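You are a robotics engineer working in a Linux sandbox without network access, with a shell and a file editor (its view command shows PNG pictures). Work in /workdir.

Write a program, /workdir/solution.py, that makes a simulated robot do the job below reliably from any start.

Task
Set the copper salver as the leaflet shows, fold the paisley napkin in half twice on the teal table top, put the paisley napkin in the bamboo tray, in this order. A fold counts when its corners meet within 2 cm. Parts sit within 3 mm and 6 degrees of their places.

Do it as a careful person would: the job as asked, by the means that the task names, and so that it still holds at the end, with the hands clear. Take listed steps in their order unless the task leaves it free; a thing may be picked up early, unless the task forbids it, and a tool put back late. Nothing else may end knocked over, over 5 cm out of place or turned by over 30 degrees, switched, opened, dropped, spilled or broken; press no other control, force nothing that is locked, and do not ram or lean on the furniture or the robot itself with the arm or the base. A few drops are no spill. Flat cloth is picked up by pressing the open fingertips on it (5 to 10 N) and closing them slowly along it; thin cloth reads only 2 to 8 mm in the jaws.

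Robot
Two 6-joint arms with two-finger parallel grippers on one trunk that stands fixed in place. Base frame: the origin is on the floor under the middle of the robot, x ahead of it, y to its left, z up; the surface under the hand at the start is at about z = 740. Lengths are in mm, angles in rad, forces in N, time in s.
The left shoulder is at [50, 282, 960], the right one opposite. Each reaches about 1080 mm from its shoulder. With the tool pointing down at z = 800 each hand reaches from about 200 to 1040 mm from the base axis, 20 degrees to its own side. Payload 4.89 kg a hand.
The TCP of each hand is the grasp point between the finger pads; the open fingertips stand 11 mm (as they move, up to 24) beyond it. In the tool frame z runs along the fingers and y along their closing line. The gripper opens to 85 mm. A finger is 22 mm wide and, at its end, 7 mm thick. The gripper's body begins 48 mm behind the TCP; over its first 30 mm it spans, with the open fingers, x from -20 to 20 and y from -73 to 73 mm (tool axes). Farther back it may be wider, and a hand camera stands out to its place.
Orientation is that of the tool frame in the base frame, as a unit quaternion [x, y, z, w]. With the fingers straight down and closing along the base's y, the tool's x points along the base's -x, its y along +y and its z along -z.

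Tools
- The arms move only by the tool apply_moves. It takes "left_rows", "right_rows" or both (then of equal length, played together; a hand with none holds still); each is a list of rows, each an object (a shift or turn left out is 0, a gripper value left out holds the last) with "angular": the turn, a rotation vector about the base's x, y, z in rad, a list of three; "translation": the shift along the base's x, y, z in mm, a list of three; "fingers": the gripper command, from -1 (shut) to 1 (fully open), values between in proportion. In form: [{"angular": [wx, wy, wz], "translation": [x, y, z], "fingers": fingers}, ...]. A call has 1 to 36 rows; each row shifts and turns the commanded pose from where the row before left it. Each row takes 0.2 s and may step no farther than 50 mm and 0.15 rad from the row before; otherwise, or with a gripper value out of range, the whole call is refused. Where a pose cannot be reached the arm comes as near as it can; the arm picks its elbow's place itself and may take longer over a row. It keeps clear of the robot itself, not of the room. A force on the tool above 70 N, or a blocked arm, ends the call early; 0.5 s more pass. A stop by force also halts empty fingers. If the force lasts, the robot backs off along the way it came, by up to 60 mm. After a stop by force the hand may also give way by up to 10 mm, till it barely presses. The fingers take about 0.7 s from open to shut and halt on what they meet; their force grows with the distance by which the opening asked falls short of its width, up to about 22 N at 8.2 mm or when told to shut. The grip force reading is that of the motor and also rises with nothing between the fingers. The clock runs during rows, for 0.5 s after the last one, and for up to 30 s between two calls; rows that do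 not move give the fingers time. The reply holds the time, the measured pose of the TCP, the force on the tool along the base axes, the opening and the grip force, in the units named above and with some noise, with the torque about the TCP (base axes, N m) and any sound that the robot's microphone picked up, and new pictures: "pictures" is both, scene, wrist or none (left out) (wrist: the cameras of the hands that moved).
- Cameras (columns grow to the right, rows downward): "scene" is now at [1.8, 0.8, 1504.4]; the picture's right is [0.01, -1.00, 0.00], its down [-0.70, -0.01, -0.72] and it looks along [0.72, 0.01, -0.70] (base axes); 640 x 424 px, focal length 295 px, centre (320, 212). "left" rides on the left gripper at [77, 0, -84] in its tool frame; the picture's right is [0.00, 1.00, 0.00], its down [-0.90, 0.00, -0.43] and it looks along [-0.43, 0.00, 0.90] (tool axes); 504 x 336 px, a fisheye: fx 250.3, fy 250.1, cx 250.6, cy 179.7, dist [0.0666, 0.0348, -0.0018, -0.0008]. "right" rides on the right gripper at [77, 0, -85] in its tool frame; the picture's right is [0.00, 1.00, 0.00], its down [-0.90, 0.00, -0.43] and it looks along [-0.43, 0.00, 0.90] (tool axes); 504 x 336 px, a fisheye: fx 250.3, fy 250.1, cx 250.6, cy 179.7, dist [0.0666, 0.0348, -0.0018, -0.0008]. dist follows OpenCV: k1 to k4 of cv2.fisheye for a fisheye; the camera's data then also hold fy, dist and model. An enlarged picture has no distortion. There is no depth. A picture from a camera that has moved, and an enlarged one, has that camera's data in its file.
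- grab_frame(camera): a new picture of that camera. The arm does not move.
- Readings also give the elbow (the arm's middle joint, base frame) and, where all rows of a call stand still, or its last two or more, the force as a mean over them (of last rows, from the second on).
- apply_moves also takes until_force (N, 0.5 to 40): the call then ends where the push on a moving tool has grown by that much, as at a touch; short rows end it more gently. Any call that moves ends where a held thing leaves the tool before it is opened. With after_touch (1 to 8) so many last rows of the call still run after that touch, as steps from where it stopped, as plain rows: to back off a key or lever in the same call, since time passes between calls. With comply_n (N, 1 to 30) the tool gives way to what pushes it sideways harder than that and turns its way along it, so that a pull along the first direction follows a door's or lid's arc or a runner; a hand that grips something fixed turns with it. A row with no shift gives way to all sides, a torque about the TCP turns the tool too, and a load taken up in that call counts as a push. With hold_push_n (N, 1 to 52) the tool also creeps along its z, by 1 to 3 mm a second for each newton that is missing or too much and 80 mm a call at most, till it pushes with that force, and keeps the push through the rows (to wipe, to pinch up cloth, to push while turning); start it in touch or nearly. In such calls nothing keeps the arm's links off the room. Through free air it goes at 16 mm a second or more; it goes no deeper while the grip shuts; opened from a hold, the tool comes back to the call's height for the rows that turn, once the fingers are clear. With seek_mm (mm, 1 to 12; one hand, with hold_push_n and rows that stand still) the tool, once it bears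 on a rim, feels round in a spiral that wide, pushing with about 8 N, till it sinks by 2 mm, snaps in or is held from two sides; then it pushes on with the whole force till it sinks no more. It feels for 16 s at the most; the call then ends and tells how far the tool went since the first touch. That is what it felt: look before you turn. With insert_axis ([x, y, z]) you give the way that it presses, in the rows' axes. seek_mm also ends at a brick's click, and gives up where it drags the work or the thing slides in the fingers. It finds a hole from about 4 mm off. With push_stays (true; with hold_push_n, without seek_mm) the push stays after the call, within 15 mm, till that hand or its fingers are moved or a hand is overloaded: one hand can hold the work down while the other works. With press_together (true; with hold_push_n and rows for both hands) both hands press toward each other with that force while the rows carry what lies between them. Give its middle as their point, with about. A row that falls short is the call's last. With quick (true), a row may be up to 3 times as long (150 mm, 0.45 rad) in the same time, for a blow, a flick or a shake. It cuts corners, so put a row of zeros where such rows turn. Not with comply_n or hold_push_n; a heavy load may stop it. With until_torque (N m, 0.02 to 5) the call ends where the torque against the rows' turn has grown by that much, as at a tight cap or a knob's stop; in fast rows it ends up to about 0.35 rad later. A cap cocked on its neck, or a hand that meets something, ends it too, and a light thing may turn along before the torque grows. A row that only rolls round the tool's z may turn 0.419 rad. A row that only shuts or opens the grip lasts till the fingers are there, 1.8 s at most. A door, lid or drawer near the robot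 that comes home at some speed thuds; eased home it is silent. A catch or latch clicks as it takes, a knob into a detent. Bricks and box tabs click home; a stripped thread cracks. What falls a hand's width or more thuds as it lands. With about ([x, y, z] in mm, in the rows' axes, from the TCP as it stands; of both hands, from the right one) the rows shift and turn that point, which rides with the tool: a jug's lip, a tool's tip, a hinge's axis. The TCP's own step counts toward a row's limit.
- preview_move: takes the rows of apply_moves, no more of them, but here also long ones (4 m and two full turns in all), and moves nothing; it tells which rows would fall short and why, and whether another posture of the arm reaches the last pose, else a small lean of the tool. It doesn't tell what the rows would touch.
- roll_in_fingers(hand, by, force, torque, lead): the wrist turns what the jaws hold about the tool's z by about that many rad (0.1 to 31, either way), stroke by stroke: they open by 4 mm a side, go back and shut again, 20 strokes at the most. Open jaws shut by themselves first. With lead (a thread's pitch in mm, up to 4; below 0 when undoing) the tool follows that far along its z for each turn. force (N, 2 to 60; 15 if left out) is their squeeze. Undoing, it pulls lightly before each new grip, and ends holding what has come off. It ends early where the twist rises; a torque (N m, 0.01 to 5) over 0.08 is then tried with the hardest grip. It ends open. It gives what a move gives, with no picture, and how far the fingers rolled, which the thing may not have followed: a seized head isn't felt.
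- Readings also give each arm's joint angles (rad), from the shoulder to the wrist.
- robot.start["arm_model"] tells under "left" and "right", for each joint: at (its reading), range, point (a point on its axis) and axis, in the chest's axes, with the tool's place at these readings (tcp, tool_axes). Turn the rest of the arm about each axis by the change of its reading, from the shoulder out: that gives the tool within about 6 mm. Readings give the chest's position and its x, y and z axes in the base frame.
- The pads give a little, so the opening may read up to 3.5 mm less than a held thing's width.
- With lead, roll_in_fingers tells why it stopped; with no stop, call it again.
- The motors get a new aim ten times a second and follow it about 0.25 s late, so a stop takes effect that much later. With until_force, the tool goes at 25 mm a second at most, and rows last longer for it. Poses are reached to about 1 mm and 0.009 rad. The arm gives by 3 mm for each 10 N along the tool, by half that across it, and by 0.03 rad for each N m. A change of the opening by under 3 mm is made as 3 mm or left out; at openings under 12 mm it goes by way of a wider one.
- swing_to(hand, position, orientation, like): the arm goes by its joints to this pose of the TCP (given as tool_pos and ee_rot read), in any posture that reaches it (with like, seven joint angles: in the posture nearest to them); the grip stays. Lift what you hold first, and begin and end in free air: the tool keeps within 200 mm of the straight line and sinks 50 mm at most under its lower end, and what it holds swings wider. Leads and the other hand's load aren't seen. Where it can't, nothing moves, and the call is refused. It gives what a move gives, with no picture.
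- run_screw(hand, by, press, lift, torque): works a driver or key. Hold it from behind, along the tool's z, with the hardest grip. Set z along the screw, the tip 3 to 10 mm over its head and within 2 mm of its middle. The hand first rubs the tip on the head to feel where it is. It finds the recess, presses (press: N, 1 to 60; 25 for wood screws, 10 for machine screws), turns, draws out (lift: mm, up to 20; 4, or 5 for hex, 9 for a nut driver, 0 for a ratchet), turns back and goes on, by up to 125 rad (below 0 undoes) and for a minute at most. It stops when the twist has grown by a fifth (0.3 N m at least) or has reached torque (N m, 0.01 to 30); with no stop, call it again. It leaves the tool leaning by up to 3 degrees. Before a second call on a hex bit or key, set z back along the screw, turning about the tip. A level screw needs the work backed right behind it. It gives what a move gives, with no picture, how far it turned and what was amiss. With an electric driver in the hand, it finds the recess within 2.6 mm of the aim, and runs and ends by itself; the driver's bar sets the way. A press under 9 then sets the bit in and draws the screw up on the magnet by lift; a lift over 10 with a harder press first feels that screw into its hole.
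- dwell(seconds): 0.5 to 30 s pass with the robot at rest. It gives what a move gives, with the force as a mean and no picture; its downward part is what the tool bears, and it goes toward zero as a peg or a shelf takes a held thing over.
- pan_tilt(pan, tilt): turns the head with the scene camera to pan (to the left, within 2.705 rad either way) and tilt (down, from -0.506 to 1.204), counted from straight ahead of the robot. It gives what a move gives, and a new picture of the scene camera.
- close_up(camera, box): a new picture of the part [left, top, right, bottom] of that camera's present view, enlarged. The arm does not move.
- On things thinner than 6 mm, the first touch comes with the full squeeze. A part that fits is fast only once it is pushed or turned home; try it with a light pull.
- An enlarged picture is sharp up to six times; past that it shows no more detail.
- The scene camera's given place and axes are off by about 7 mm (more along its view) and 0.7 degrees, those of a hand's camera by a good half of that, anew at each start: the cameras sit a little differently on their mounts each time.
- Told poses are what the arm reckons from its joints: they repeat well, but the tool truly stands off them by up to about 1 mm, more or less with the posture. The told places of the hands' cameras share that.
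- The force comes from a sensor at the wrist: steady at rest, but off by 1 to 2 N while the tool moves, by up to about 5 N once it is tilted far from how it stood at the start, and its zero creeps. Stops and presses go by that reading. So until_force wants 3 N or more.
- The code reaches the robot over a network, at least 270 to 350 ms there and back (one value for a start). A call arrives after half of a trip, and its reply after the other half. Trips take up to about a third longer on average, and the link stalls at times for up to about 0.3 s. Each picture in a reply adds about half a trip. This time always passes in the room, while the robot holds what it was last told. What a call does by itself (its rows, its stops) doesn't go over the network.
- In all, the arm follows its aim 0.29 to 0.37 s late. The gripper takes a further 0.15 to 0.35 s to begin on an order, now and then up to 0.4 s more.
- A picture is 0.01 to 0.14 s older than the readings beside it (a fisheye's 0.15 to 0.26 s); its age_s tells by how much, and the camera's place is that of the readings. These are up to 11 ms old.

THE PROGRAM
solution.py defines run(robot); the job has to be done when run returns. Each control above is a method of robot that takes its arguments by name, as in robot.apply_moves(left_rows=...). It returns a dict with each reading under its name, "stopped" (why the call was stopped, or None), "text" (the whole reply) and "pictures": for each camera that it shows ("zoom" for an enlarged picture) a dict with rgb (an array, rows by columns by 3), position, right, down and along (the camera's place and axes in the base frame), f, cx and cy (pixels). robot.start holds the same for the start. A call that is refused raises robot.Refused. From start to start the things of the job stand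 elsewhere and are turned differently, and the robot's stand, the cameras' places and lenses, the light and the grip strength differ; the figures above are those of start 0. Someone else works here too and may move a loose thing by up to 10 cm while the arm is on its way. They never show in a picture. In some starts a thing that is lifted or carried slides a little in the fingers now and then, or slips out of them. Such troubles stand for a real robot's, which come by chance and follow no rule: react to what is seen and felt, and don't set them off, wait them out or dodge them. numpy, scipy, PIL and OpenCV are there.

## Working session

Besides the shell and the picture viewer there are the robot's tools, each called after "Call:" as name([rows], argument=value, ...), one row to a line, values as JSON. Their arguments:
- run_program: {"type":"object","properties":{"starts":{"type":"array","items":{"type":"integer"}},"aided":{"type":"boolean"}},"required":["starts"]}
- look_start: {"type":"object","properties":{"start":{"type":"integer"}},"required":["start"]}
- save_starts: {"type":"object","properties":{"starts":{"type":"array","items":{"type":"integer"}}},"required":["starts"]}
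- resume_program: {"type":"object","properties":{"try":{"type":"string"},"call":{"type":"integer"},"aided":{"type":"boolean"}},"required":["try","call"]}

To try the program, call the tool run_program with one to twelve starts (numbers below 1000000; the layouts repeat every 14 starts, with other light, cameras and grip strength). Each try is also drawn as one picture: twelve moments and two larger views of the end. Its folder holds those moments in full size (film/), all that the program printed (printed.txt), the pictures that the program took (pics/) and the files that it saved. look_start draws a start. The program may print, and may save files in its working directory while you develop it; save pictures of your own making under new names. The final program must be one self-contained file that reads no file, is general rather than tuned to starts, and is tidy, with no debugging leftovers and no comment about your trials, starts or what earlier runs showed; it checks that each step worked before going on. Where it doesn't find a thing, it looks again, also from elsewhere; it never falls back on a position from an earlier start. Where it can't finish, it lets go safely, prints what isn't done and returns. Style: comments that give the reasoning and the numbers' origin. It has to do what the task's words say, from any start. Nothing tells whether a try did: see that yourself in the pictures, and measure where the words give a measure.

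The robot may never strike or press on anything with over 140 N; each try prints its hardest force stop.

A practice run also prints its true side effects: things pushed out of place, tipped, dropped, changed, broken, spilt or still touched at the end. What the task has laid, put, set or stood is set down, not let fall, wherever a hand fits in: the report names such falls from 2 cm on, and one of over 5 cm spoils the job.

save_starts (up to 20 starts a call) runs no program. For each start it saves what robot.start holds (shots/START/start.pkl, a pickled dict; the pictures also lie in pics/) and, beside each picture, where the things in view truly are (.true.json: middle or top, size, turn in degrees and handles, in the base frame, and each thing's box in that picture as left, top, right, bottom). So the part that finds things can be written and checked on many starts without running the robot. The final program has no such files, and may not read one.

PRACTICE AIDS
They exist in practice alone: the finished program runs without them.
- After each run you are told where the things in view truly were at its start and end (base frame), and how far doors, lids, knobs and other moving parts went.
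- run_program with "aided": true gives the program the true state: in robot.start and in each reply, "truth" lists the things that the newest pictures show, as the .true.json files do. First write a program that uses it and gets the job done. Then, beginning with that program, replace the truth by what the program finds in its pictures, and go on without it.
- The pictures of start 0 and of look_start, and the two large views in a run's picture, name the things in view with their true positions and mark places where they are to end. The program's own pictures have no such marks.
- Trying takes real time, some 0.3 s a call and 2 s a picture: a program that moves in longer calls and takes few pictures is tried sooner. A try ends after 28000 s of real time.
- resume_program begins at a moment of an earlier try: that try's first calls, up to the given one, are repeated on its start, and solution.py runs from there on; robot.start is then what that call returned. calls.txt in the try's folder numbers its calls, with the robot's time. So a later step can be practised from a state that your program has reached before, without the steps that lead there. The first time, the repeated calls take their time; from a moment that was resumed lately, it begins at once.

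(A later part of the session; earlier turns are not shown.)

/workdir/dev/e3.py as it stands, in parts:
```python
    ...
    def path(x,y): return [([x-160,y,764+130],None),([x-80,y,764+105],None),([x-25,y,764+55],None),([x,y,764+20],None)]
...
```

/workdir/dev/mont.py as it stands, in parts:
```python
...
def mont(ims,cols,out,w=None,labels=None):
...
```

View /workdir/m0.png

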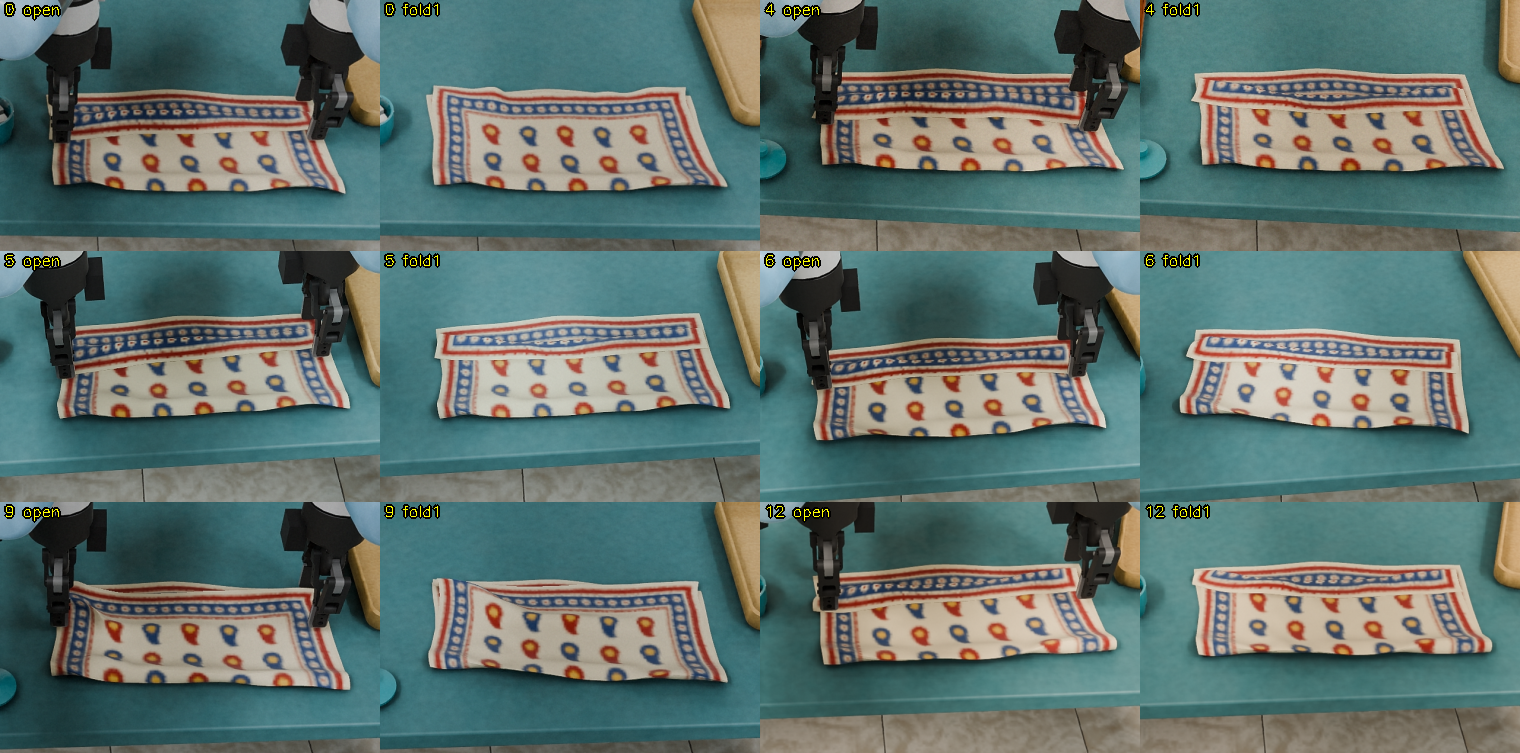

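```bash
cd /workdir; ls; cat dev/lib0.py; cat dev/clh.py; cat dev/f1.py; cat dev/var.py
```

```text
dev
m0.png
m1.png
m2.png
pics
runs
shots
solution.py
start0
import numpy as np, cv2, pickle, time
from scipy.spatial.transform import Rotation as Rot
DOWN=np.array([[-1.,0,0],[0,1,0],[0,0,-1]])
def rotv(v): return Rot.from_rotvec(v).as_matrix()
def logr(R): return Rot.from_matrix(R).as_rotvec()
def down(yaw=0.,tilt=0.):
    # tilt>0: fingers point away from the camera side (forward at yaw 0)
    return rotv([0,0,yaw])@rotv([0,-tilt,0])@DOWN
def fing(w): return float(np.clip(w/85*2-1,-1,1))
class B:
    def __init__(s,robot):
        s.r=robot; s.last=robot.start; s.log=[]
    def pos(s,h): return np.array(s.last[h+'_tool_pos'],float)
    def rot(s,h): return Rot.from_quat(s.last[h+'_ee_rot']).as_matrix()
    def note(s,r):
        if 'left_tool_pos' in r: s.last=r
        return r
    def rows(s,h,wps,step=45,turn=0.14):
        p,R=s.pos(h),s.rot(h); out=[]
        for wp in wps:
            q,Q=wp[0],wp[1]
            q=p if q is None else np.array(q,float); Q=R if Q is None else Q
            w=logr(Q@R.T); n=int(max(1,np.ceil(np.linalg.norm(q-p)/step),np.ceil(np.linalg.norm(w)/turn)))
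            for i in range(n):
                row={'translation':((q-p)/n).tolist(),'angular':(w/n).tolist()}
                if len(wp)>2 and wp[2] is not None: row['fingers']=fing(wp[2])
                out.append(row)
            p,R=q,Q
        return out
    def go(s,left=None,right=None,step=45,turn=0.14,still=0,**kw):
        a={}
        if left: a['left_rows']=s.rows('left',left,step,turn)
        if right: a['right_rows']=s.rows('right',right,step,turn)
        n=max(len(v) for v in a.values())+still
        for v in a.values(): v+= [{'translation':[0,0,0]}]*(n-len(v))
        for i in range(0,n,36):
            r=s.note(s.r.apply_moves(**{k:v[i:i+36] for k,v in a.items()},**kw))
            if r['stopped']: print('STOP',r['stopped']); break
        return r
    def g(s,h,*wps,**kw): return s.go(**{h:list(wps)},**kw)
    def show(s,h,tag=''):
        L=s.last
        print(tag,h,'t',L['time'],L[h+'_tool_pos'],'rot',np.round(logr(s.rot(h)@DOWN.T),3),'F',L[h+'_contact_force'],'w',L[h+'_width'],L[h+'_grip_force'],'j',L[h+'_joint angles'])
    def keep(s,tag,r):
        for k,p in r['pictures'].items():
            s.log.append(dict(tag=tag,cam=k,pic=p,state={a:b for a,b in s.last.items() if a not in('pictures','text','arm_model')},truth=r.get('truth')))
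        return r
    def dump(s): pickle.dump(s.log,open('log.pkl','wb'))
def proj(P,X):
    v=np.asarray(X,float)-P['position']; c=np.stack([v@np.array(P['right']),v@np.array(P['down']),v@np.array(P['along'])],-1)
    if 'dist' not in P: return np.array([P['cx'],P['cy']])+P['f']*c[...,:2]/c[...,2:]
    r=np.hypot(c[...,0],c[...,1])+1e-9; th=np.arctan2(r,c[...,2]); k=P['dist']
    d=th*(1+k[0]*th**2+k[1]*th**4+k[2]*th**6+k[3]*th**8)/r
    return np.stack([P['cx']+P['f']*d*c[...,0],P['cy']+P['fy']*d*c[...,1]],-1)
def nap(r):
    for t in r.get('truth') or []:
        if t['name']=='paisley napkin': return t
def snap(b,tag,c=(780,-170,770),h=260):
    P=b.r.start['pictures']['scene']; u=proj(P,c); k=h*P['f']/np.linalg.norm(np.array(c)-P['position'])
    r=b.keep(tag,b.r.close_up(camera='scene',box=[int(u[0]-k),int(u[1]-k*.66),int(u[0]+k),int(u[1]+k*.66)]))
    t=nap(r); print(tag,t and (t['own_corners'],t['top_z'],t['lies_open'],{k:v for k,v in t.items() if k not in('own_corners','top_z','lies_open','name','corners','box')}))
    return t
def pinch(b,hs,w0,push=7,n=8):
    still=[{'translation':[0,0,0]}]*3
    r=b.note(b.r.apply_moves(**{h+'_rows':still for h in hs},hold_push_n=push))
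    for h in hs: b.show(h,'pressed')
    rows=[{'fingers':fing(w)} for w in np.linspace(w0,0,n+1)[1:]]+[{'fingers':-1}]*3
    r=b.note(b.r.apply_moves(**{h+'_rows':rows for h in hs},hold_push_n=push))
    for h in hs: b.show(h,'pinched')
    print(r['stopped'])
P0=None
def snap(b,tag,c=(760,-170,770),h=260):
    P=dict(position=np.array([1.8,.8,1504.4]),right=[0.0097,-1,0],down=[-.6981,-.0068,-.716],along=[.716,.007,-.6981],f=294.9,cx=320,cy=212); u=proj(P,c); k=h*P['f']/np.linalg.norm(np.array(c)-P['position'])
    r=b.keep(tag,b.r.close_up(camera='scene',box=[int(u[0]-k),int(u[1]-k*.66),int(u[0]+k),int(u[1]+k*.66)]))
    t=nap(r); print(tag,t and (t['own_corners'],t['top_z'],t['lies_open'],{k:v for k,v in t.items() if k not in('own_corners','top_z','lies_open','name','corners','box')}))
    return t
STARTS={545.4:0,626.3:1,693.0:2,544.4:3,674.4:4,684.9:5,595.9:6,395.5:7,631.7:8,720.2:9,683.9:10,652.7:11,576.5:12,512.9:13}
def snap(b,tag,c,h=200):
    P=b.P0; u=proj(P,c); k=h*P['f']/np.linalg.norm(np.array(c)-P['position'])
    r=b.keep(tag,b.r.close_up(camera='scene',box=[int(u[0]-k),int(u[1]-k*.66),int(u[0]+k),int(u[1]+k*.66)]))
    t=nap(r)
    if t is None:
        for cam in('right','left'):
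            t=t or nap(b.r.grab_frame(camera=cam))
    C=np.array(t['own_corners'])
    print('#',tag,C.astype(int).tolist(),'top',t['top_z'],'open',t['lies_open'],'d03 %.0f d12 %.0f max %.0f'%(np.linalg.norm(C[0]-C[3]),np.linalg.norm(C[1]-C[2]),max(np.linalg.norm(a-c) for a in C for c in C)))
    return C
def unit(v): return np.array(v,float)/np.linalg.norm(v)
def P3(p,z): return np.array([p[0],p[1],z])


def pinch(b,hs,w0,push=7,dw=4):
    b.note(b.r.apply_moves(**{h+'_rows':[{'translation':[0,0,0]}]*5 for h in hs},hold_push_n=push))
    rows=[{'fingers':fing(w)} for w in np.arange(w0-dw,12,-dw)]+[{'fingers':-1}]*2
    b.note(b.r.apply_moves(**{h+'_rows':rows for h in hs},hold_push_n=push))
    print('  pinch',[b.last[h+'_width'] for h in hs])
def park(b): b.go(left=[([520,420,1000],down(0))],right=[([520,-500,1000],down(0))])
def fold1(b,C,edge,V):
    u=unit((C[3]+C[2]-C[0]-C[1])[:2]); v=np.array([-u[1],u[0]]); a=np.arctan2(u[1],u[0])
    W=V['W']; H={'left':(1,0,3),'right':(-1,1,2)}; o=V.get('o',8); pv=V.get('pv',18)
    G={h:C[i,:2]+(o+W/2)*u-s*pv*v for h,(s,i,j) in H.items()}
    R0={h:down(a-s*np.pi/2) for h,(s,i,j) in H.items()}
    b.go(**{h:[(P3(G[h],900),R0[h],W),(P3(G[h],770),None)] for h in H},still=1)
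    pinch(b,list(H),W,push=V.get('push',9))
    back=max(0,min(C[0,0],C[1,0])+171-(edge+35))
    b.go(**{h:[(P3(G[h]+s*u,z),None) for s,z in [(0,790),(-back*.3,825),(-back+50,860)]] for h in H},step=15,still=1)
    D=snap(b,'drag',P3((C[0]+C[2])/2-[100,0,0],760),260)
    m=o+W+V.get('dm',0)
    E={h:D[j,:2]-m*u-s*v*pv for h,(s,i,j) in H.items()}
    zr=764+V.get('z',8); L=171-m
    b.go(**{h:[(P3(E[h]+s*u,z),None) for s,z in [(-L,764+L*.9),(-L/2,764+L*.72),(-18,764+40),(0,zr)]] for h in H},step=15,still=1)
    b.go(**{h:[(None,None,V.get('open',60))] for h in H},still=3)
    snap(b,'open',P3((D[2]+D[3])/2-[85,0,0],750),230)
    zc=740+1+20+V['comb']
    b.go(**{h:[(P3(E[h],zc),None),(P3(E[h]+u*(m+35),zc),None)] for h in H},step=8)
    b.go(**{h:[(b.pos(h)+[0,0,90],None)] for h in H},step=15)
    park(b)
    return snap(b,'fold1',P3((D[2]+D[3])/2-[85,0,0],750),230),u,v,a
def run(robot):
    b=B(robot); b.P0=robot.start['pictures']['scene']
    n=STARTS[robot.start['left_tool_pos'][0]]; V=VAR[n]; print('variant',n,V)
    tr={t['name']:t for t in robot.start['truth']}
    C=np.array(tr['paisley napkin']['own_corners']); edge=tr['teal table top']['top'][0]-365
    try: fold1(b,C,edge,V)
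    finally: b.dump()
VAR={0:dict(W=50,comb=3),5:dict(W=50,comb=6),6:dict(W=44,comb=3,o=5),12:dict(W=44,comb=5,o=5,z=20),4:dict(W=56,comb=4),9:dict(W=46,comb=4,o=0,push=10)}
```

View /workdir/start0/pics/000_scene.png

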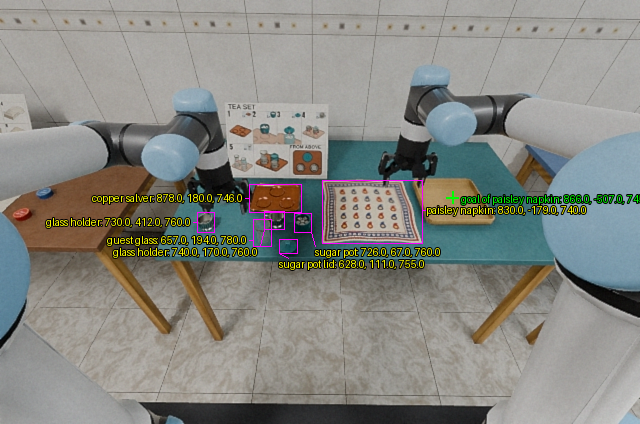

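```bash
cd /workdir; cat dev/mont.py; python3 - <<'E'
import pickle
L=pickle.load(open('runs/003_start0/log.pkl','rb'))
print([ (e['tag'],e['cam'],e['pic']['rgb'].shape) for e in L])
import json
for t in json.load(open('shots/0/pics/000_scene.true.json')) if False else []: print(t)
E
ls shots/0 shots/0/pics; python3 -c "
import json,glob
d=json.load(open(glob.glob('shots/0/pics/*scene.true.json')[0]))
for t in (d if isinstance(d,list) else d.get('things',d)): print(t)
"
```

```text
import sys,cv2,numpy as np,pickle
def mont(ims,cols,out,w=None,labels=None):
    if w is None: w=max(i.shape[1] for i in ims)
    ims=[cv2.resize(i,(w,int(i.shape[0]*w/i.shape[1])),interpolation=cv2.INTER_AREA) if i.shape[1]!=w else i.copy() for i in ims]
    h=max(i.shape[0] for i in ims)
    ims=[np.pad(i,((0,h-i.shape[0]),(0,0),(0,0))) for i in ims]
    if labels:
        for i,l in zip(ims,labels):
            cv2.putText(i,str(l),(4,14),0,0.5,(0,0,0),3); cv2.putText(i,str(l),(4,14),0,0.5,(0,255,255),1)
    while len(ims)%cols: ims.append(ims[0]*0)
    cv2.imwrite(out,np.vstack([np.hstack(ims[i:i+cols]) for i in range(0,len(ims),cols)]))
def logmont(run,f,cols,out,w=None):
    L=[l for l in pickle.load(open(run+'/log.pkl','rb')) if f(l['tag'])]
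    mont([np.ascontiguousarray(l['pic']['rgb'][:,:,::-1]) for l in L],cols,out,w,[l['tag'] for l in L])
if __name__=='__main__':
    import re
    logmont(sys.argv[1],lambda t:re.search(sys.argv[2],t),int(sys.argv[3]),sys.argv[4],int(sys.argv[5]) if len(sys.argv)>5 else None)
[('cal0', 'left', (336, 504, 3)), ('calz0', 'zoom', (504, 504, 3)), ('cal1', 'left', (336, 504, 3)), ('calz1', 'zoom', (504, 504, 3)), ('cal2', 'left', (336, 504, 3)), ('calz2', 'zoom', (504, 504, 3)), ('cal3', 'left', (336, 504, 3)), ('calz3', 'zoom', (504, 504, 3)), ('cal4', 'left', (336, 504, 3)), ('calz4', 'zoom', (504, 504, 3)), ('cal5', 'left', (336, 504, 3)), ('calz5', 'zoom', (504, 504, 3)), ('pot0', 'left', (336, 504, 3)), ('potz0', 'zoom', (504, 504, 3)), ('pot1', 'left', (336, 504, 3)), ('potz1', 'zoom', (504, 504, 3)), ('pot2', 'left', (336, 504, 3)), ('potz2', 'zoom', (504, 504, 3)), ('lid0', 'left', (336, 504, 3)), ('lidz0', 'zoom', (504, 504, 3)), ('lid1', 'left', (336, 504, 3)), ('lidz1', 'zoom', (504, 504, 3)), ('lid2', 'left', (336, 504, 3)), ('lidz2', 'zoom', (504, 504, 3)), ('holder0', 'left', (336, 504, 3)), ('holderz0', 'zoom', (504, 504, 3)), ('holder1', 'left', (336, 504, 3)), ('holderz1', 'zoom', (504, 504, 3)), ('holder2', 'left', (336, 504, 3)), ('holderz2', 'zoom', (504, 504, 3)), ('glass0', 'left', (336, 504, 3)), ('glassz0', 'zoom', (504, 504, 3)), ('glass1', 'left', (336, 504, 3)), ('glassz1', 'zoom', (504, 504, 3)), ('glass2', 'left', (336, 504, 3)), ('glassz2', 'zoom', (504, 504, 3)), ('salver0', 'left', (336, 504, 3)), ('salverz0', 'zoom', (504, 504, 3)), ('salver1', 'left', (336, 504, 3)), ('salverz1', 'zoom', (504, 504, 3)), ('salver2', 'left', (336, 504, 3)), ('salverz2', 'zoom', (504, 504, 3))]
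shots/0:
pics
start.pkl

shots/0/pics:
000_left.json
000_left.png
000_left.true.json
000_right.json
000_right.png
000_right.true.json
000_scene.json
000_scene.png
000_scene.true.json
{'name': 'glass holder', 'centre': [730.0, 412.0, 760.0], 'size': [71.0, 52.0, 40.0], 'yaw': 16.0, 'tilt': 0, 'foot_top_z': [740.0, 780.0], 'box': [197, 212, 214, 232]}
{'name': 'guest glass', 'centre': [853.0, 381.0, 780.0], 'size': [54.0, 51.0, 80.0], 'yaw': 100.0, 'tilt': 0, 'foot_top_z': [740.0, 820.0]}
{'name': 'glass holder', 'centre': [740.0, 170.0, 760.0], 'size': [71.0, 52.0, 40.0], 'yaw': 85.0, 'tilt': 0, 'foot_top_z': [740.0, 780.0], 'box': [264, 211, 284, 229]}
{'name': 'guest glass', 'centre': [657.0, 194.0, 780.0], 'size': [54.0, 51.0, 80.0], 'yaw': -88.0, 'tilt': 0, 'foot_top_z': [740.0, 820.0], 'box': [253, 219, 271, 246]}
{'name': 'sugar pot', 'centre': [726.0, 67.0, 760.0], 'size': [58.0, 58.0, 40.0], 'yaw': 111.0, 'tilt': 0, 'foot_top_z': [740.0, 780.0], 'box': [294, 213, 311, 232]}
{'name': 'sugar pot lid', 'centre': [628.0, 111.0, 755.0], 'size': [58.0, 58.0, 31.0], 'yaw': 106.0, 'tilt': 0, 'foot_top_z': [740.0, 771.0], 'box': [279, 239, 297, 253]}
{'name': 'paisley napkin', 'centre': [830.0, -179.0, 740.0], 'corners': [[993.0, -3.0, 741.0], [651.0, -4.0, 741.0], [658.0, -347.0, 741.0], [1000.0, -347.0, 741.0]], 'top_z': 742.0, 'own_corners': [[651.0, -4.0, 741.0], [658.0, -347.0, 741.0], [1000.0, -347.0, 741.0], [993.0, -3.0, 741.0]], 'lies_open': 1.0, 'box': [322, 180, 422, 243]}
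{'name': 'teal table top', 'top': [963.0, -150.0, 740.0], 'size': [1380.0, 730.0], 'yaw': -90.0}
{'name': 'guest basket', 'top': [866.0, -507.0, 745.0], 'size': [235.0, 235.0], 'yaw': -89.0}
{'name': 'copper salver', 'centre': [878.0, 180.0, 746.0], 'size': [190.0, 160.0, 12.0], 'yaw': -90.0, 'tilt': 0, 'foot_top_z': [740.0, 752.0], 'box': [249, 184, 301, 212]}
```

```bash
cd /workdir; python3 dev/mont.py runs/003_start0 '(pot|lid|holder|glass|salver)z' 3 m0.png 420; python3 dev/mont.py runs/003_start0 '^(pot|lid|holder|glass|salver)[012]' 3 m1.png 420
```

```text
(no output)
```

View /workdir/m0.png

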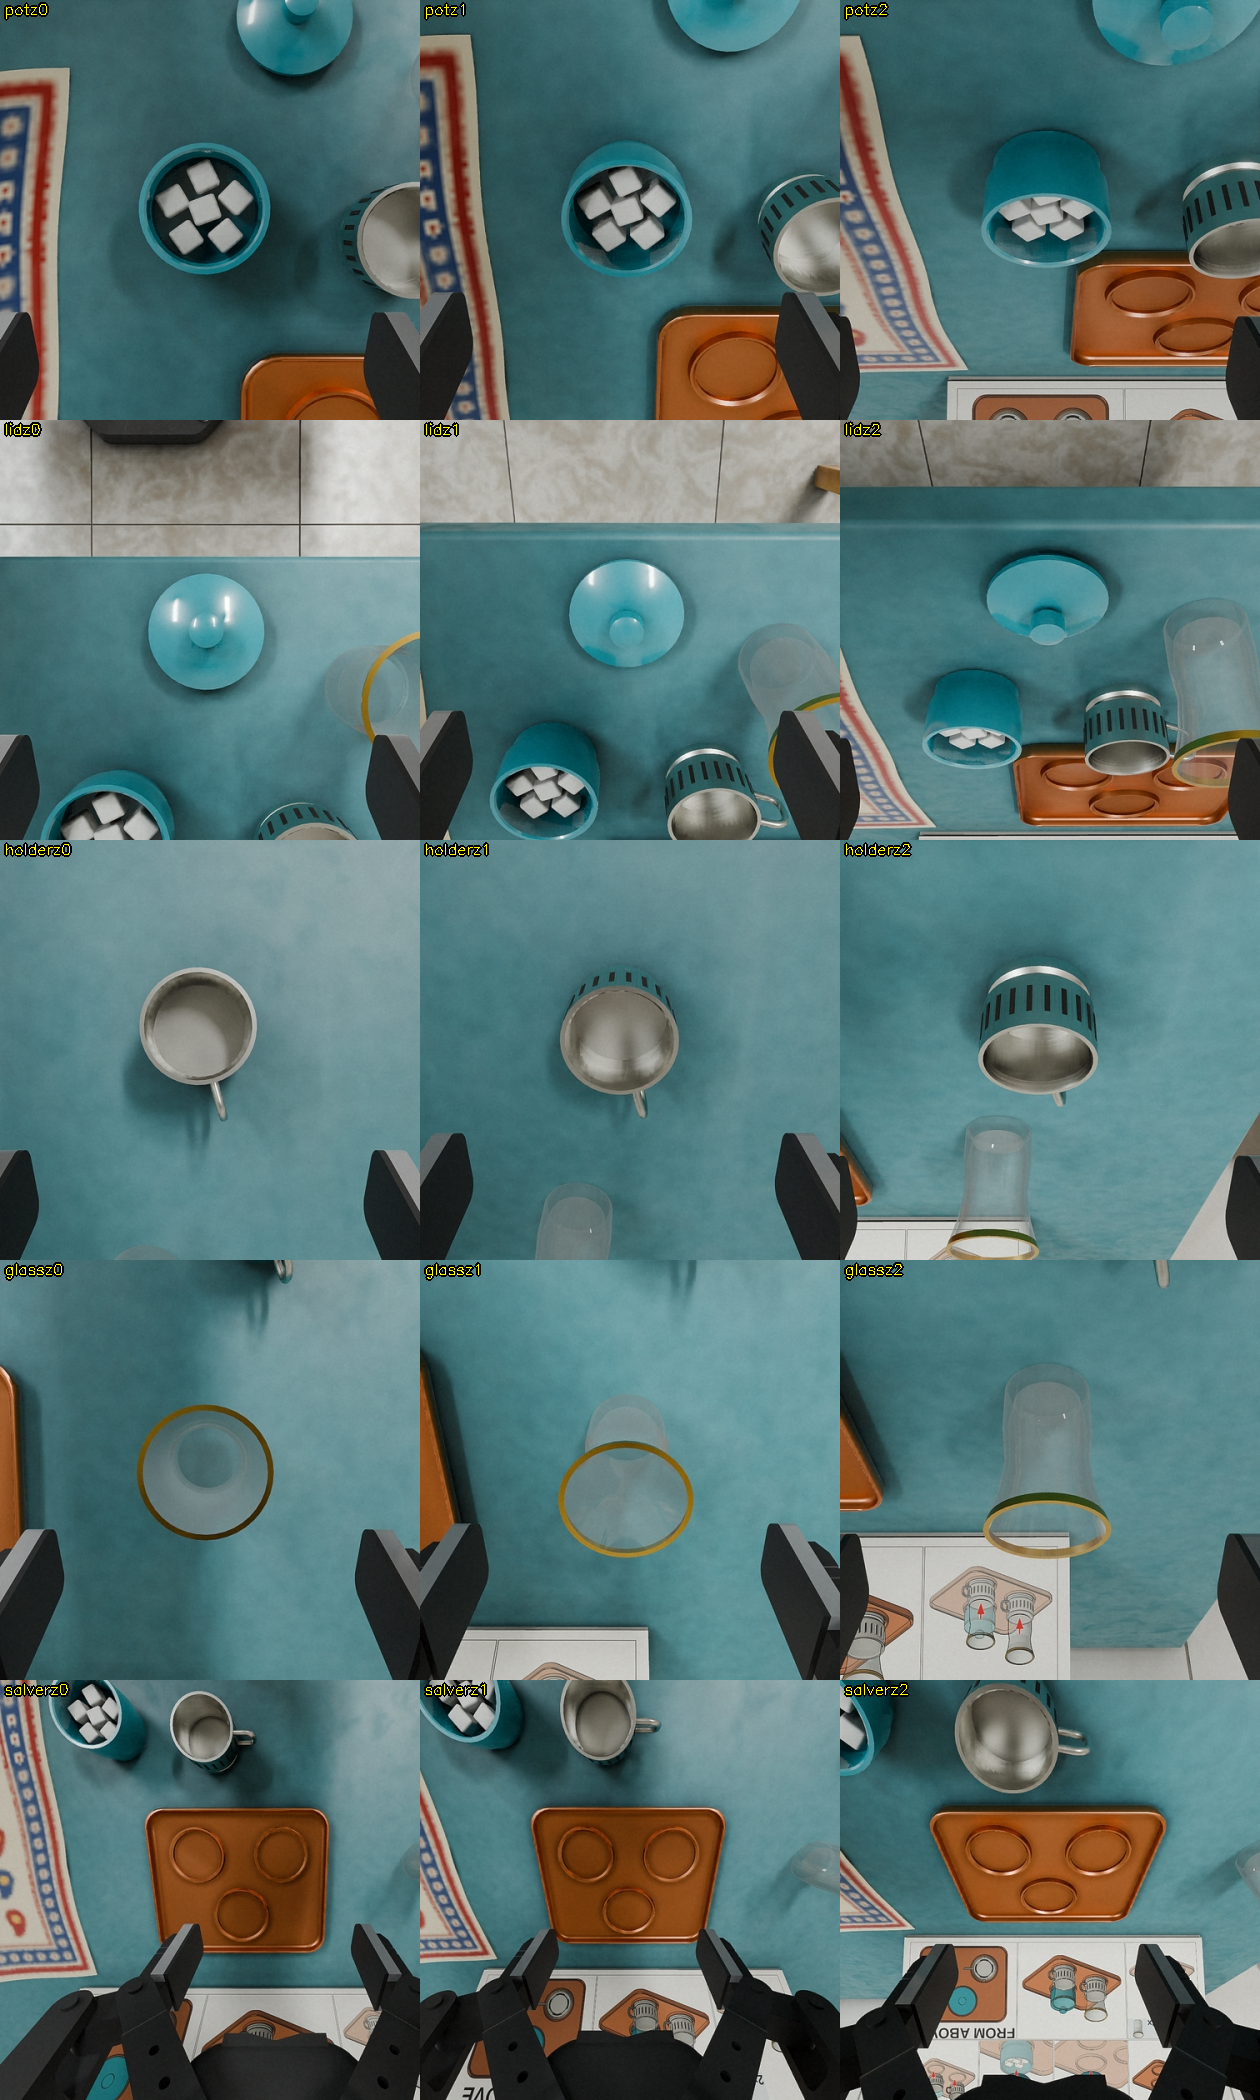

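View /workdir/m1.png

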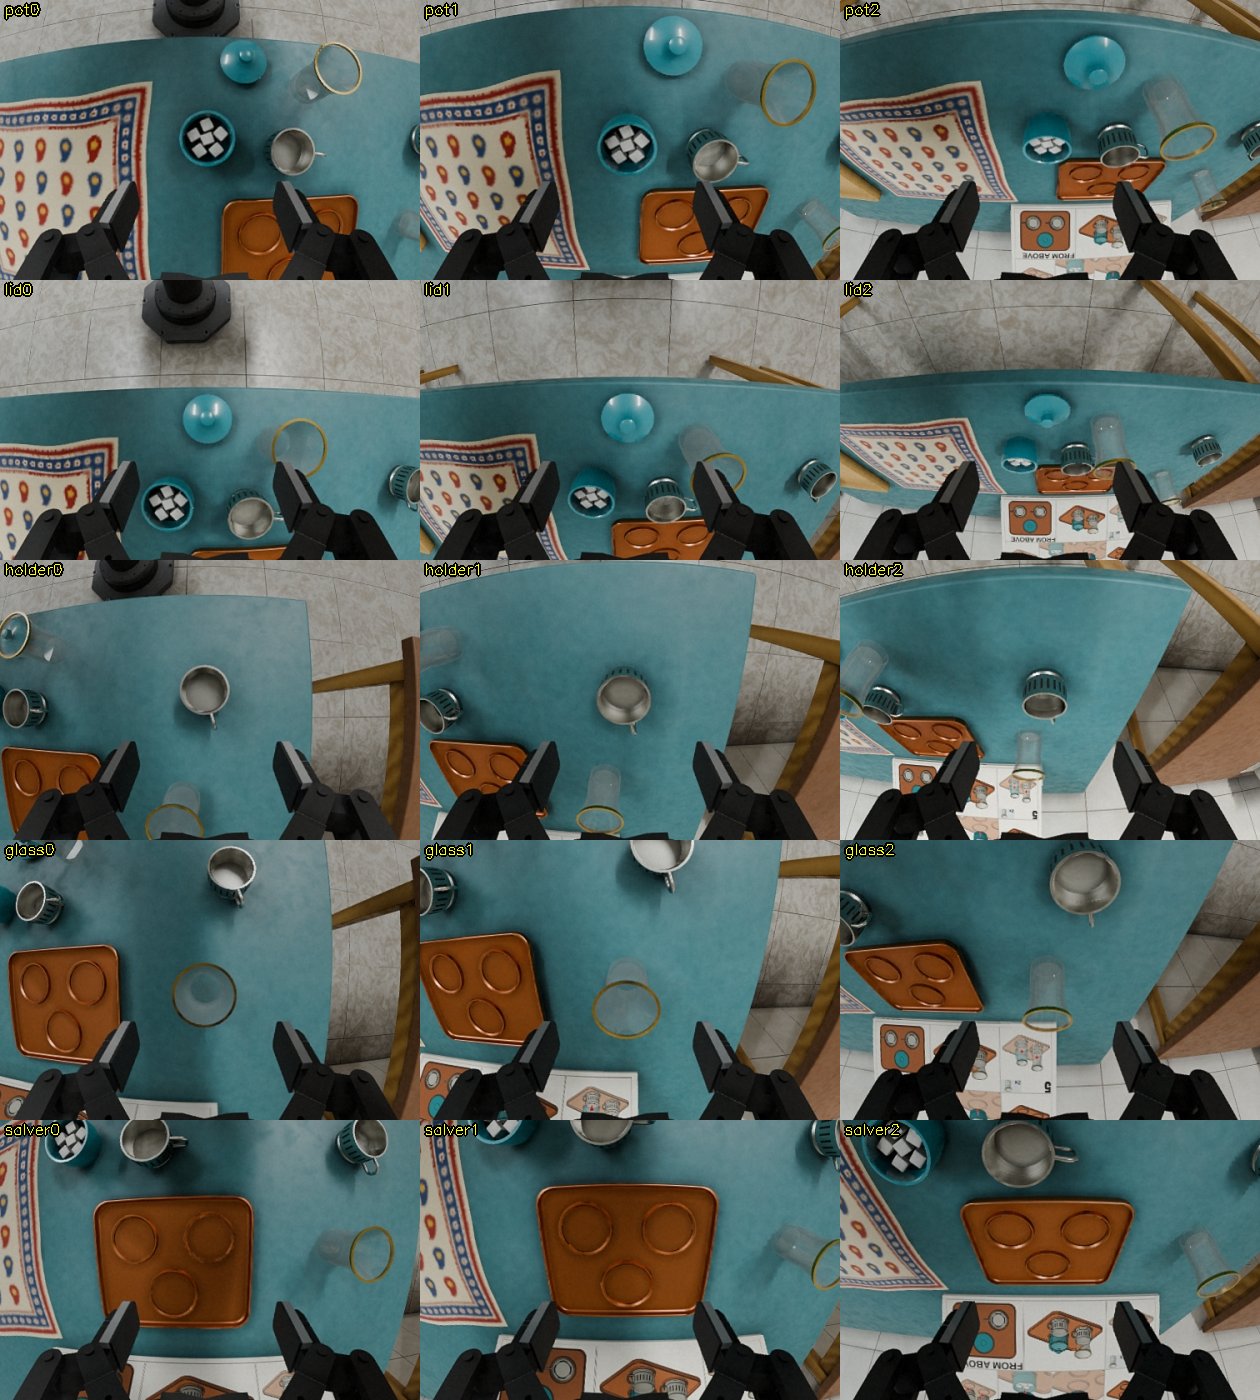

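```bash
cd /workdir; cat > dev/geo.py <<'E'
import numpy as np, cv2, pickle
from scipy.spatial.transform import Rotation as Rot
from scipy.optimize import least_squares
def rotv(v): return Rot.from_rotvec(v).as_matrix()
class View:
    def __init__(s,pic,tool=None,fix=None):
        s.pic=pic; s.rgb=pic['rgb']; s.tool=tool
        s.p0=np.array(pic['position'],float); s.A0=np.array([pic['right'],pic['down'],pic['along']],float)
        s.f=np.array([pic['f'],pic.get('fy',pic['f'])]); s.c=np.array([pic['cx'],pic['cy']],float); s.k=pic.get('dist')
        s.correct(np.zeros(6) if fix is None else fix)
    def correct(s,fix):
        T=np.eye(3) if s.tool is None else s.tool
        s.p=s.p0+T@fix[:3]; s.A=s.A0@rotv(T@fix[3:6]).T
    def pix(s,X):
        c=(np.asarray(X,float)-s.p)@s.A.T
        if s.k is None: return s.c+s.f*c[...,:2]/np.maximum(c[...,2:],1e-3)
        r=np.hypot(c[...,0],c[...,1])+1e-9; t=np.arctan2(r,c[...,2])
        return s.c+s.f*c[...,:2]*(t*np.polyval([*s.k[::-1],1],t*t)/r)[...,None]
    def ray(s,uv):
        n=(np.asarray(uv,float)-s.c)/s.f
        if s.k is None: d=np.concatenate([n,np.ones_like(n[...,:1])],-1)
        else:
            r=np.linalg.norm(n,axis=-1)+1e-9; t=r.copy()
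            for _ in range(12): t=0.5*t+0.5*r/np.polyval([*s.k[::-1],1],t*t)
            d=np.concatenate([n*(np.sin(t)/r)[...,None],np.cos(t)[...,None]],-1)
        return d@s.A
    def on(s,uv,z):
        d=s.ray(uv); return s.p+d*((z-s.p[2])/d[...,2])[...,None]
    def top(s,c,half,z,mm=0.5,img=None):
        """rows: x grows down; columns: y grows right"""
        hx,hy=np.broadcast_to(half,2)
        xs=c[0]+np.arange(-hx,hx+1e-6,mm); ys=c[1]+np.arange(-hy,hy+1e-6,mm)
        X=np.stack(np.broadcast_arrays(xs[:,None],ys[None,:],float(z)),-1)
        uv=s.pix(X).astype(np.float32)
        return cv2.remap(s.rgb if img is None else img,uv[...,0],uv[...,1],cv2.INTER_LINEAR),X
def views(L,pref):
    return [View(e['pic'],Rot.from_quat(e['state']['left_ee_rot']).as_matrix()) for e in L if e['tag'].rstrip('0123456789')==pref]
def calib(V,c,half,z=741,verbose=True,extra=False):
    tops=[v.top(c,half,z,0.5) for v in V]
    g=[]
    for t,_ in tops:
        a=cv2.cvtColor(t,cv2.COLOR_RGB2GRAY).astype(np.float32); a=cv2.GaussianBlur(a,(0,0),1.5); m=cv2.GaussianBlur(a,(0,0),15)
        g.append(np.clip(128+128*(a-m)/(m+5),0,255).astype(np.uint8))
    X=tops[0][1]; P=cv2.goodFeaturesToTrack(g[0],150,0.05,16)[:,0].astype(int)
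    obs=[]; r=24; S=40
    for j,(u,w) in enumerate(P):
        if min(u,w)<r+S or max(u,w)>=len(X)-r-S: continue
        T=g[0][w-r:w+r+1,u-r:u+r+1]
        for i in range(len(V)):
            R=cv2.matchTemplate(g[i][w-r-S:w+r+S+1,u-r-S:u+r+S+1],T,cv2.TM_CCOEFF_NORMED)
            a,b=np.unravel_index(R.argmax(),R.shape)
            if R[a,b]<0.85 or min(a,b)==0 or max(a,b)==2*S: continue
            da=(R[a-1,b]-R[a+1,b])/(2*(R[a-1,b]-2*R[a,b]+R[a+1,b])); db=(R[a,b-1]-R[a,b+1])/(2*(R[a,b-1]-2*R[a,b]+R[a,b+1]))
            obs.append((i,j,*V[i].pix(X[w,u]+[0.5*(a+da-S),0.5*(b+db-S),0])))
    obs=np.array(obs); I=obs[:,0].astype(int); J=obs[:,1].astype(int)
    f0=[v.f.copy() for v in V]
    def res(fix):
        W=np.zeros((len(obs),2))
        for i,v in enumerate(V):
            v.correct(fix)
            if extra: v.f=f0[i]*(1+fix[6])
            W[I==i]=v.on(obs[I==i,2:],z+(fix[7] if extra else 0))[:,:2]
        m=np.stack([np.bincount(J,W[:,k])/np.maximum(1,np.bincount(J)) for k in(0,1)],1)
        return (W-m[J]).ravel()
    n=8 if extra else 6
    s=least_squares(res,np.zeros(n),loss='soft_l1',f_scale=0.3,x_scale=[1,1,1,.005,.005,.005,.005,1][:n])
    if verbose:
        e=res(s.x).reshape(-1,2)
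        print('n',np.bincount(I),'before',np.median(abs(res(np.zeros(n)))),'after',np.median(abs(e)),'fix',s.x.round(4)); print('  per view',[e[I==i].mean(0).round(2).tolist() for i in range(len(V))])
    return s.x
E
python3 - <<'E'
import sys; sys.path.insert(0,'dev')
from geo import *
L=pickle.load(open('runs/003_start0/log.pkl','rb'))
for e in L[:12:2]: print(e['state']['left_tool_pos'],Rot.from_quat(e['state']['left_ee_rot']).as_euler('ZYX').round(2),e['pic']['position'])
print({k:v for k,v in L[1]['pic'].items() if k!='rgb'})
for p in('cal','calz'):
  for ex in (False,True):
    V=views(L,p); c=V[0].on(V[0].c,741); print(c)
    calib(V,c,110,extra=ex)
E
```

```text
[740.0, -79.5, 899.8] [ 3.14 -0.    3.14] [663.9 -79.7 984.8]
[760.3, -100.2, 850.3] [ 2.34  0.   -3.14] [707.  -45.4 934.7]
[739.5, -59.4, 899.8] [1.54 0.01 3.14] [742.2  17.1 984.1]
[740.7, -100.9, 880.3] [ 0.54 -0.   -3.14] [806.7 -62.3 965.6]
[739.7, -99.8, 980.4] [1.94 0.   3.14] [ 712.3  -28.7 1065. ]
[739.9, -99.9, 900.5] [-2.44 -0.    3.14] [ 681.9 -150.2  985.5]
{'position': array([663.9, -79.6, 984.8]), 'right': array([-2.1e-03,  1.0e+00, -3.0e-04]), 'down': array([0.9029, 0.002 , 0.4297]), 'along': array([ 4.297e-01,  7.000e-04, -9.030e-01]), 'f': 417.2, 'cx': 248.6, 'cy': 404.4, 'age_s': 0.217}
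[779.87439929 -79.51102868 741.        ]
n [61 61 61 60 61 61] before 1.6800129244534983 after 0.06208167772827977 fix [ 2.2078e+00  1.5964e+00 -5.4367e+00 -4.7000e-03 -1.1000e-02  4.0000e-03]
  per view [[0.28, 0.14], [0.18, 0.01], [0.21, -0.04], [-1.12, -0.02], [0.15, 0.02], [0.28, -0.12]]
[779.87439929 -79.51102868 741.        ]
n [61 61 61 60 61 61] before 1.6800129244534983 after 0.048813997220204186 fix [ 2.3201e+00  1.6580e+00  4.6700e-02 -4.6000e-03 -1.0300e-02  4.5000e-03
  3.1000e-03 -6.0868e+00]
  per view [[0.25, 0.16], [0.21, -0.01], [0.22, -0.04], [-1.11, 0.03], [0.16, -0.01], [0.25, -0.12]]
[779.91424142 -79.41100775 741.        ]
n [20 20 20 20 20 20] before 1.424054083106057 after 0.058159116587630066 fix [ 2.2554e+00  1.4320e+00 -5.3129e+00 -3.4000e-03 -9.6000e-03  3.7000e-03]
  per view [[0.09, 0.19], [0.08, -0.04], [0.15, -0.06], [0.14, -0.03], [0.09, 0.0], [-0.55, -0.06]]
[779.91424142 -79.41100775 741.        ]
n [20 20 20 20 20 20] before 1.424054083106057 after 0.05461979515519033 fix [ 2.3059e+00  1.3752e+00 -8.1763e+00 -3.5000e-03 -9.5000e-03  3.4000e-03
  8.0000e-04  2.6480e+00]
  per view [[0.09, 0.18], [0.07, -0.03], [0.15, -0.05], [0.13, -0.04], [0.09, 0.0], [-0.54, -0.07]]
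```

```bash
cd /workdir; python3 - <<'E'
import sys; sys.path.insert(0,'dev')
from geo import *
from mont import mont
L=pickle.load(open('runs/003_start0/log.pkl','rb'))
fix=np.array([2.255,1.43,-5.3,-3.4e-3,-9.6e-3,3.7e-3])
ims=[]
def grid(t,half,mm,step=10):
    t=np.ascontiguousarray(t[:,:,::-1])
    for a in np.arange(0,half,step):
        for sg in(-1,1):
            k=int(round((half+sg*a)/mm))
            for q in np.arange(-(half//step)*step,half,step):
                cv2.circle(t,(k,int(round((half+q)/mm))),1,(0,0,255) if a==0 or q==0 else (255,255,255),-1)
    return t
for p,c,z in [('potz',(726,67),780),('lidz',(628,111),771),('holderz',(730,412),780),('glassz',(853,381),820)]:
    for v in views(L,p):
        v.correct(fix); t,_=v.top(c,50,z,0.25); ims.append(grid(t,50,0.25))
mont(ims,3,'m0.png')
ims=[]
for v in views(L,'salverz')[:2]:
    v.correct(fix); t,_=v.top((878,180),105,748,0.3); ims.append(grid(t,105,0.3))
mont(ims,2,'m1.png')
E
```

```text
(no output)
```

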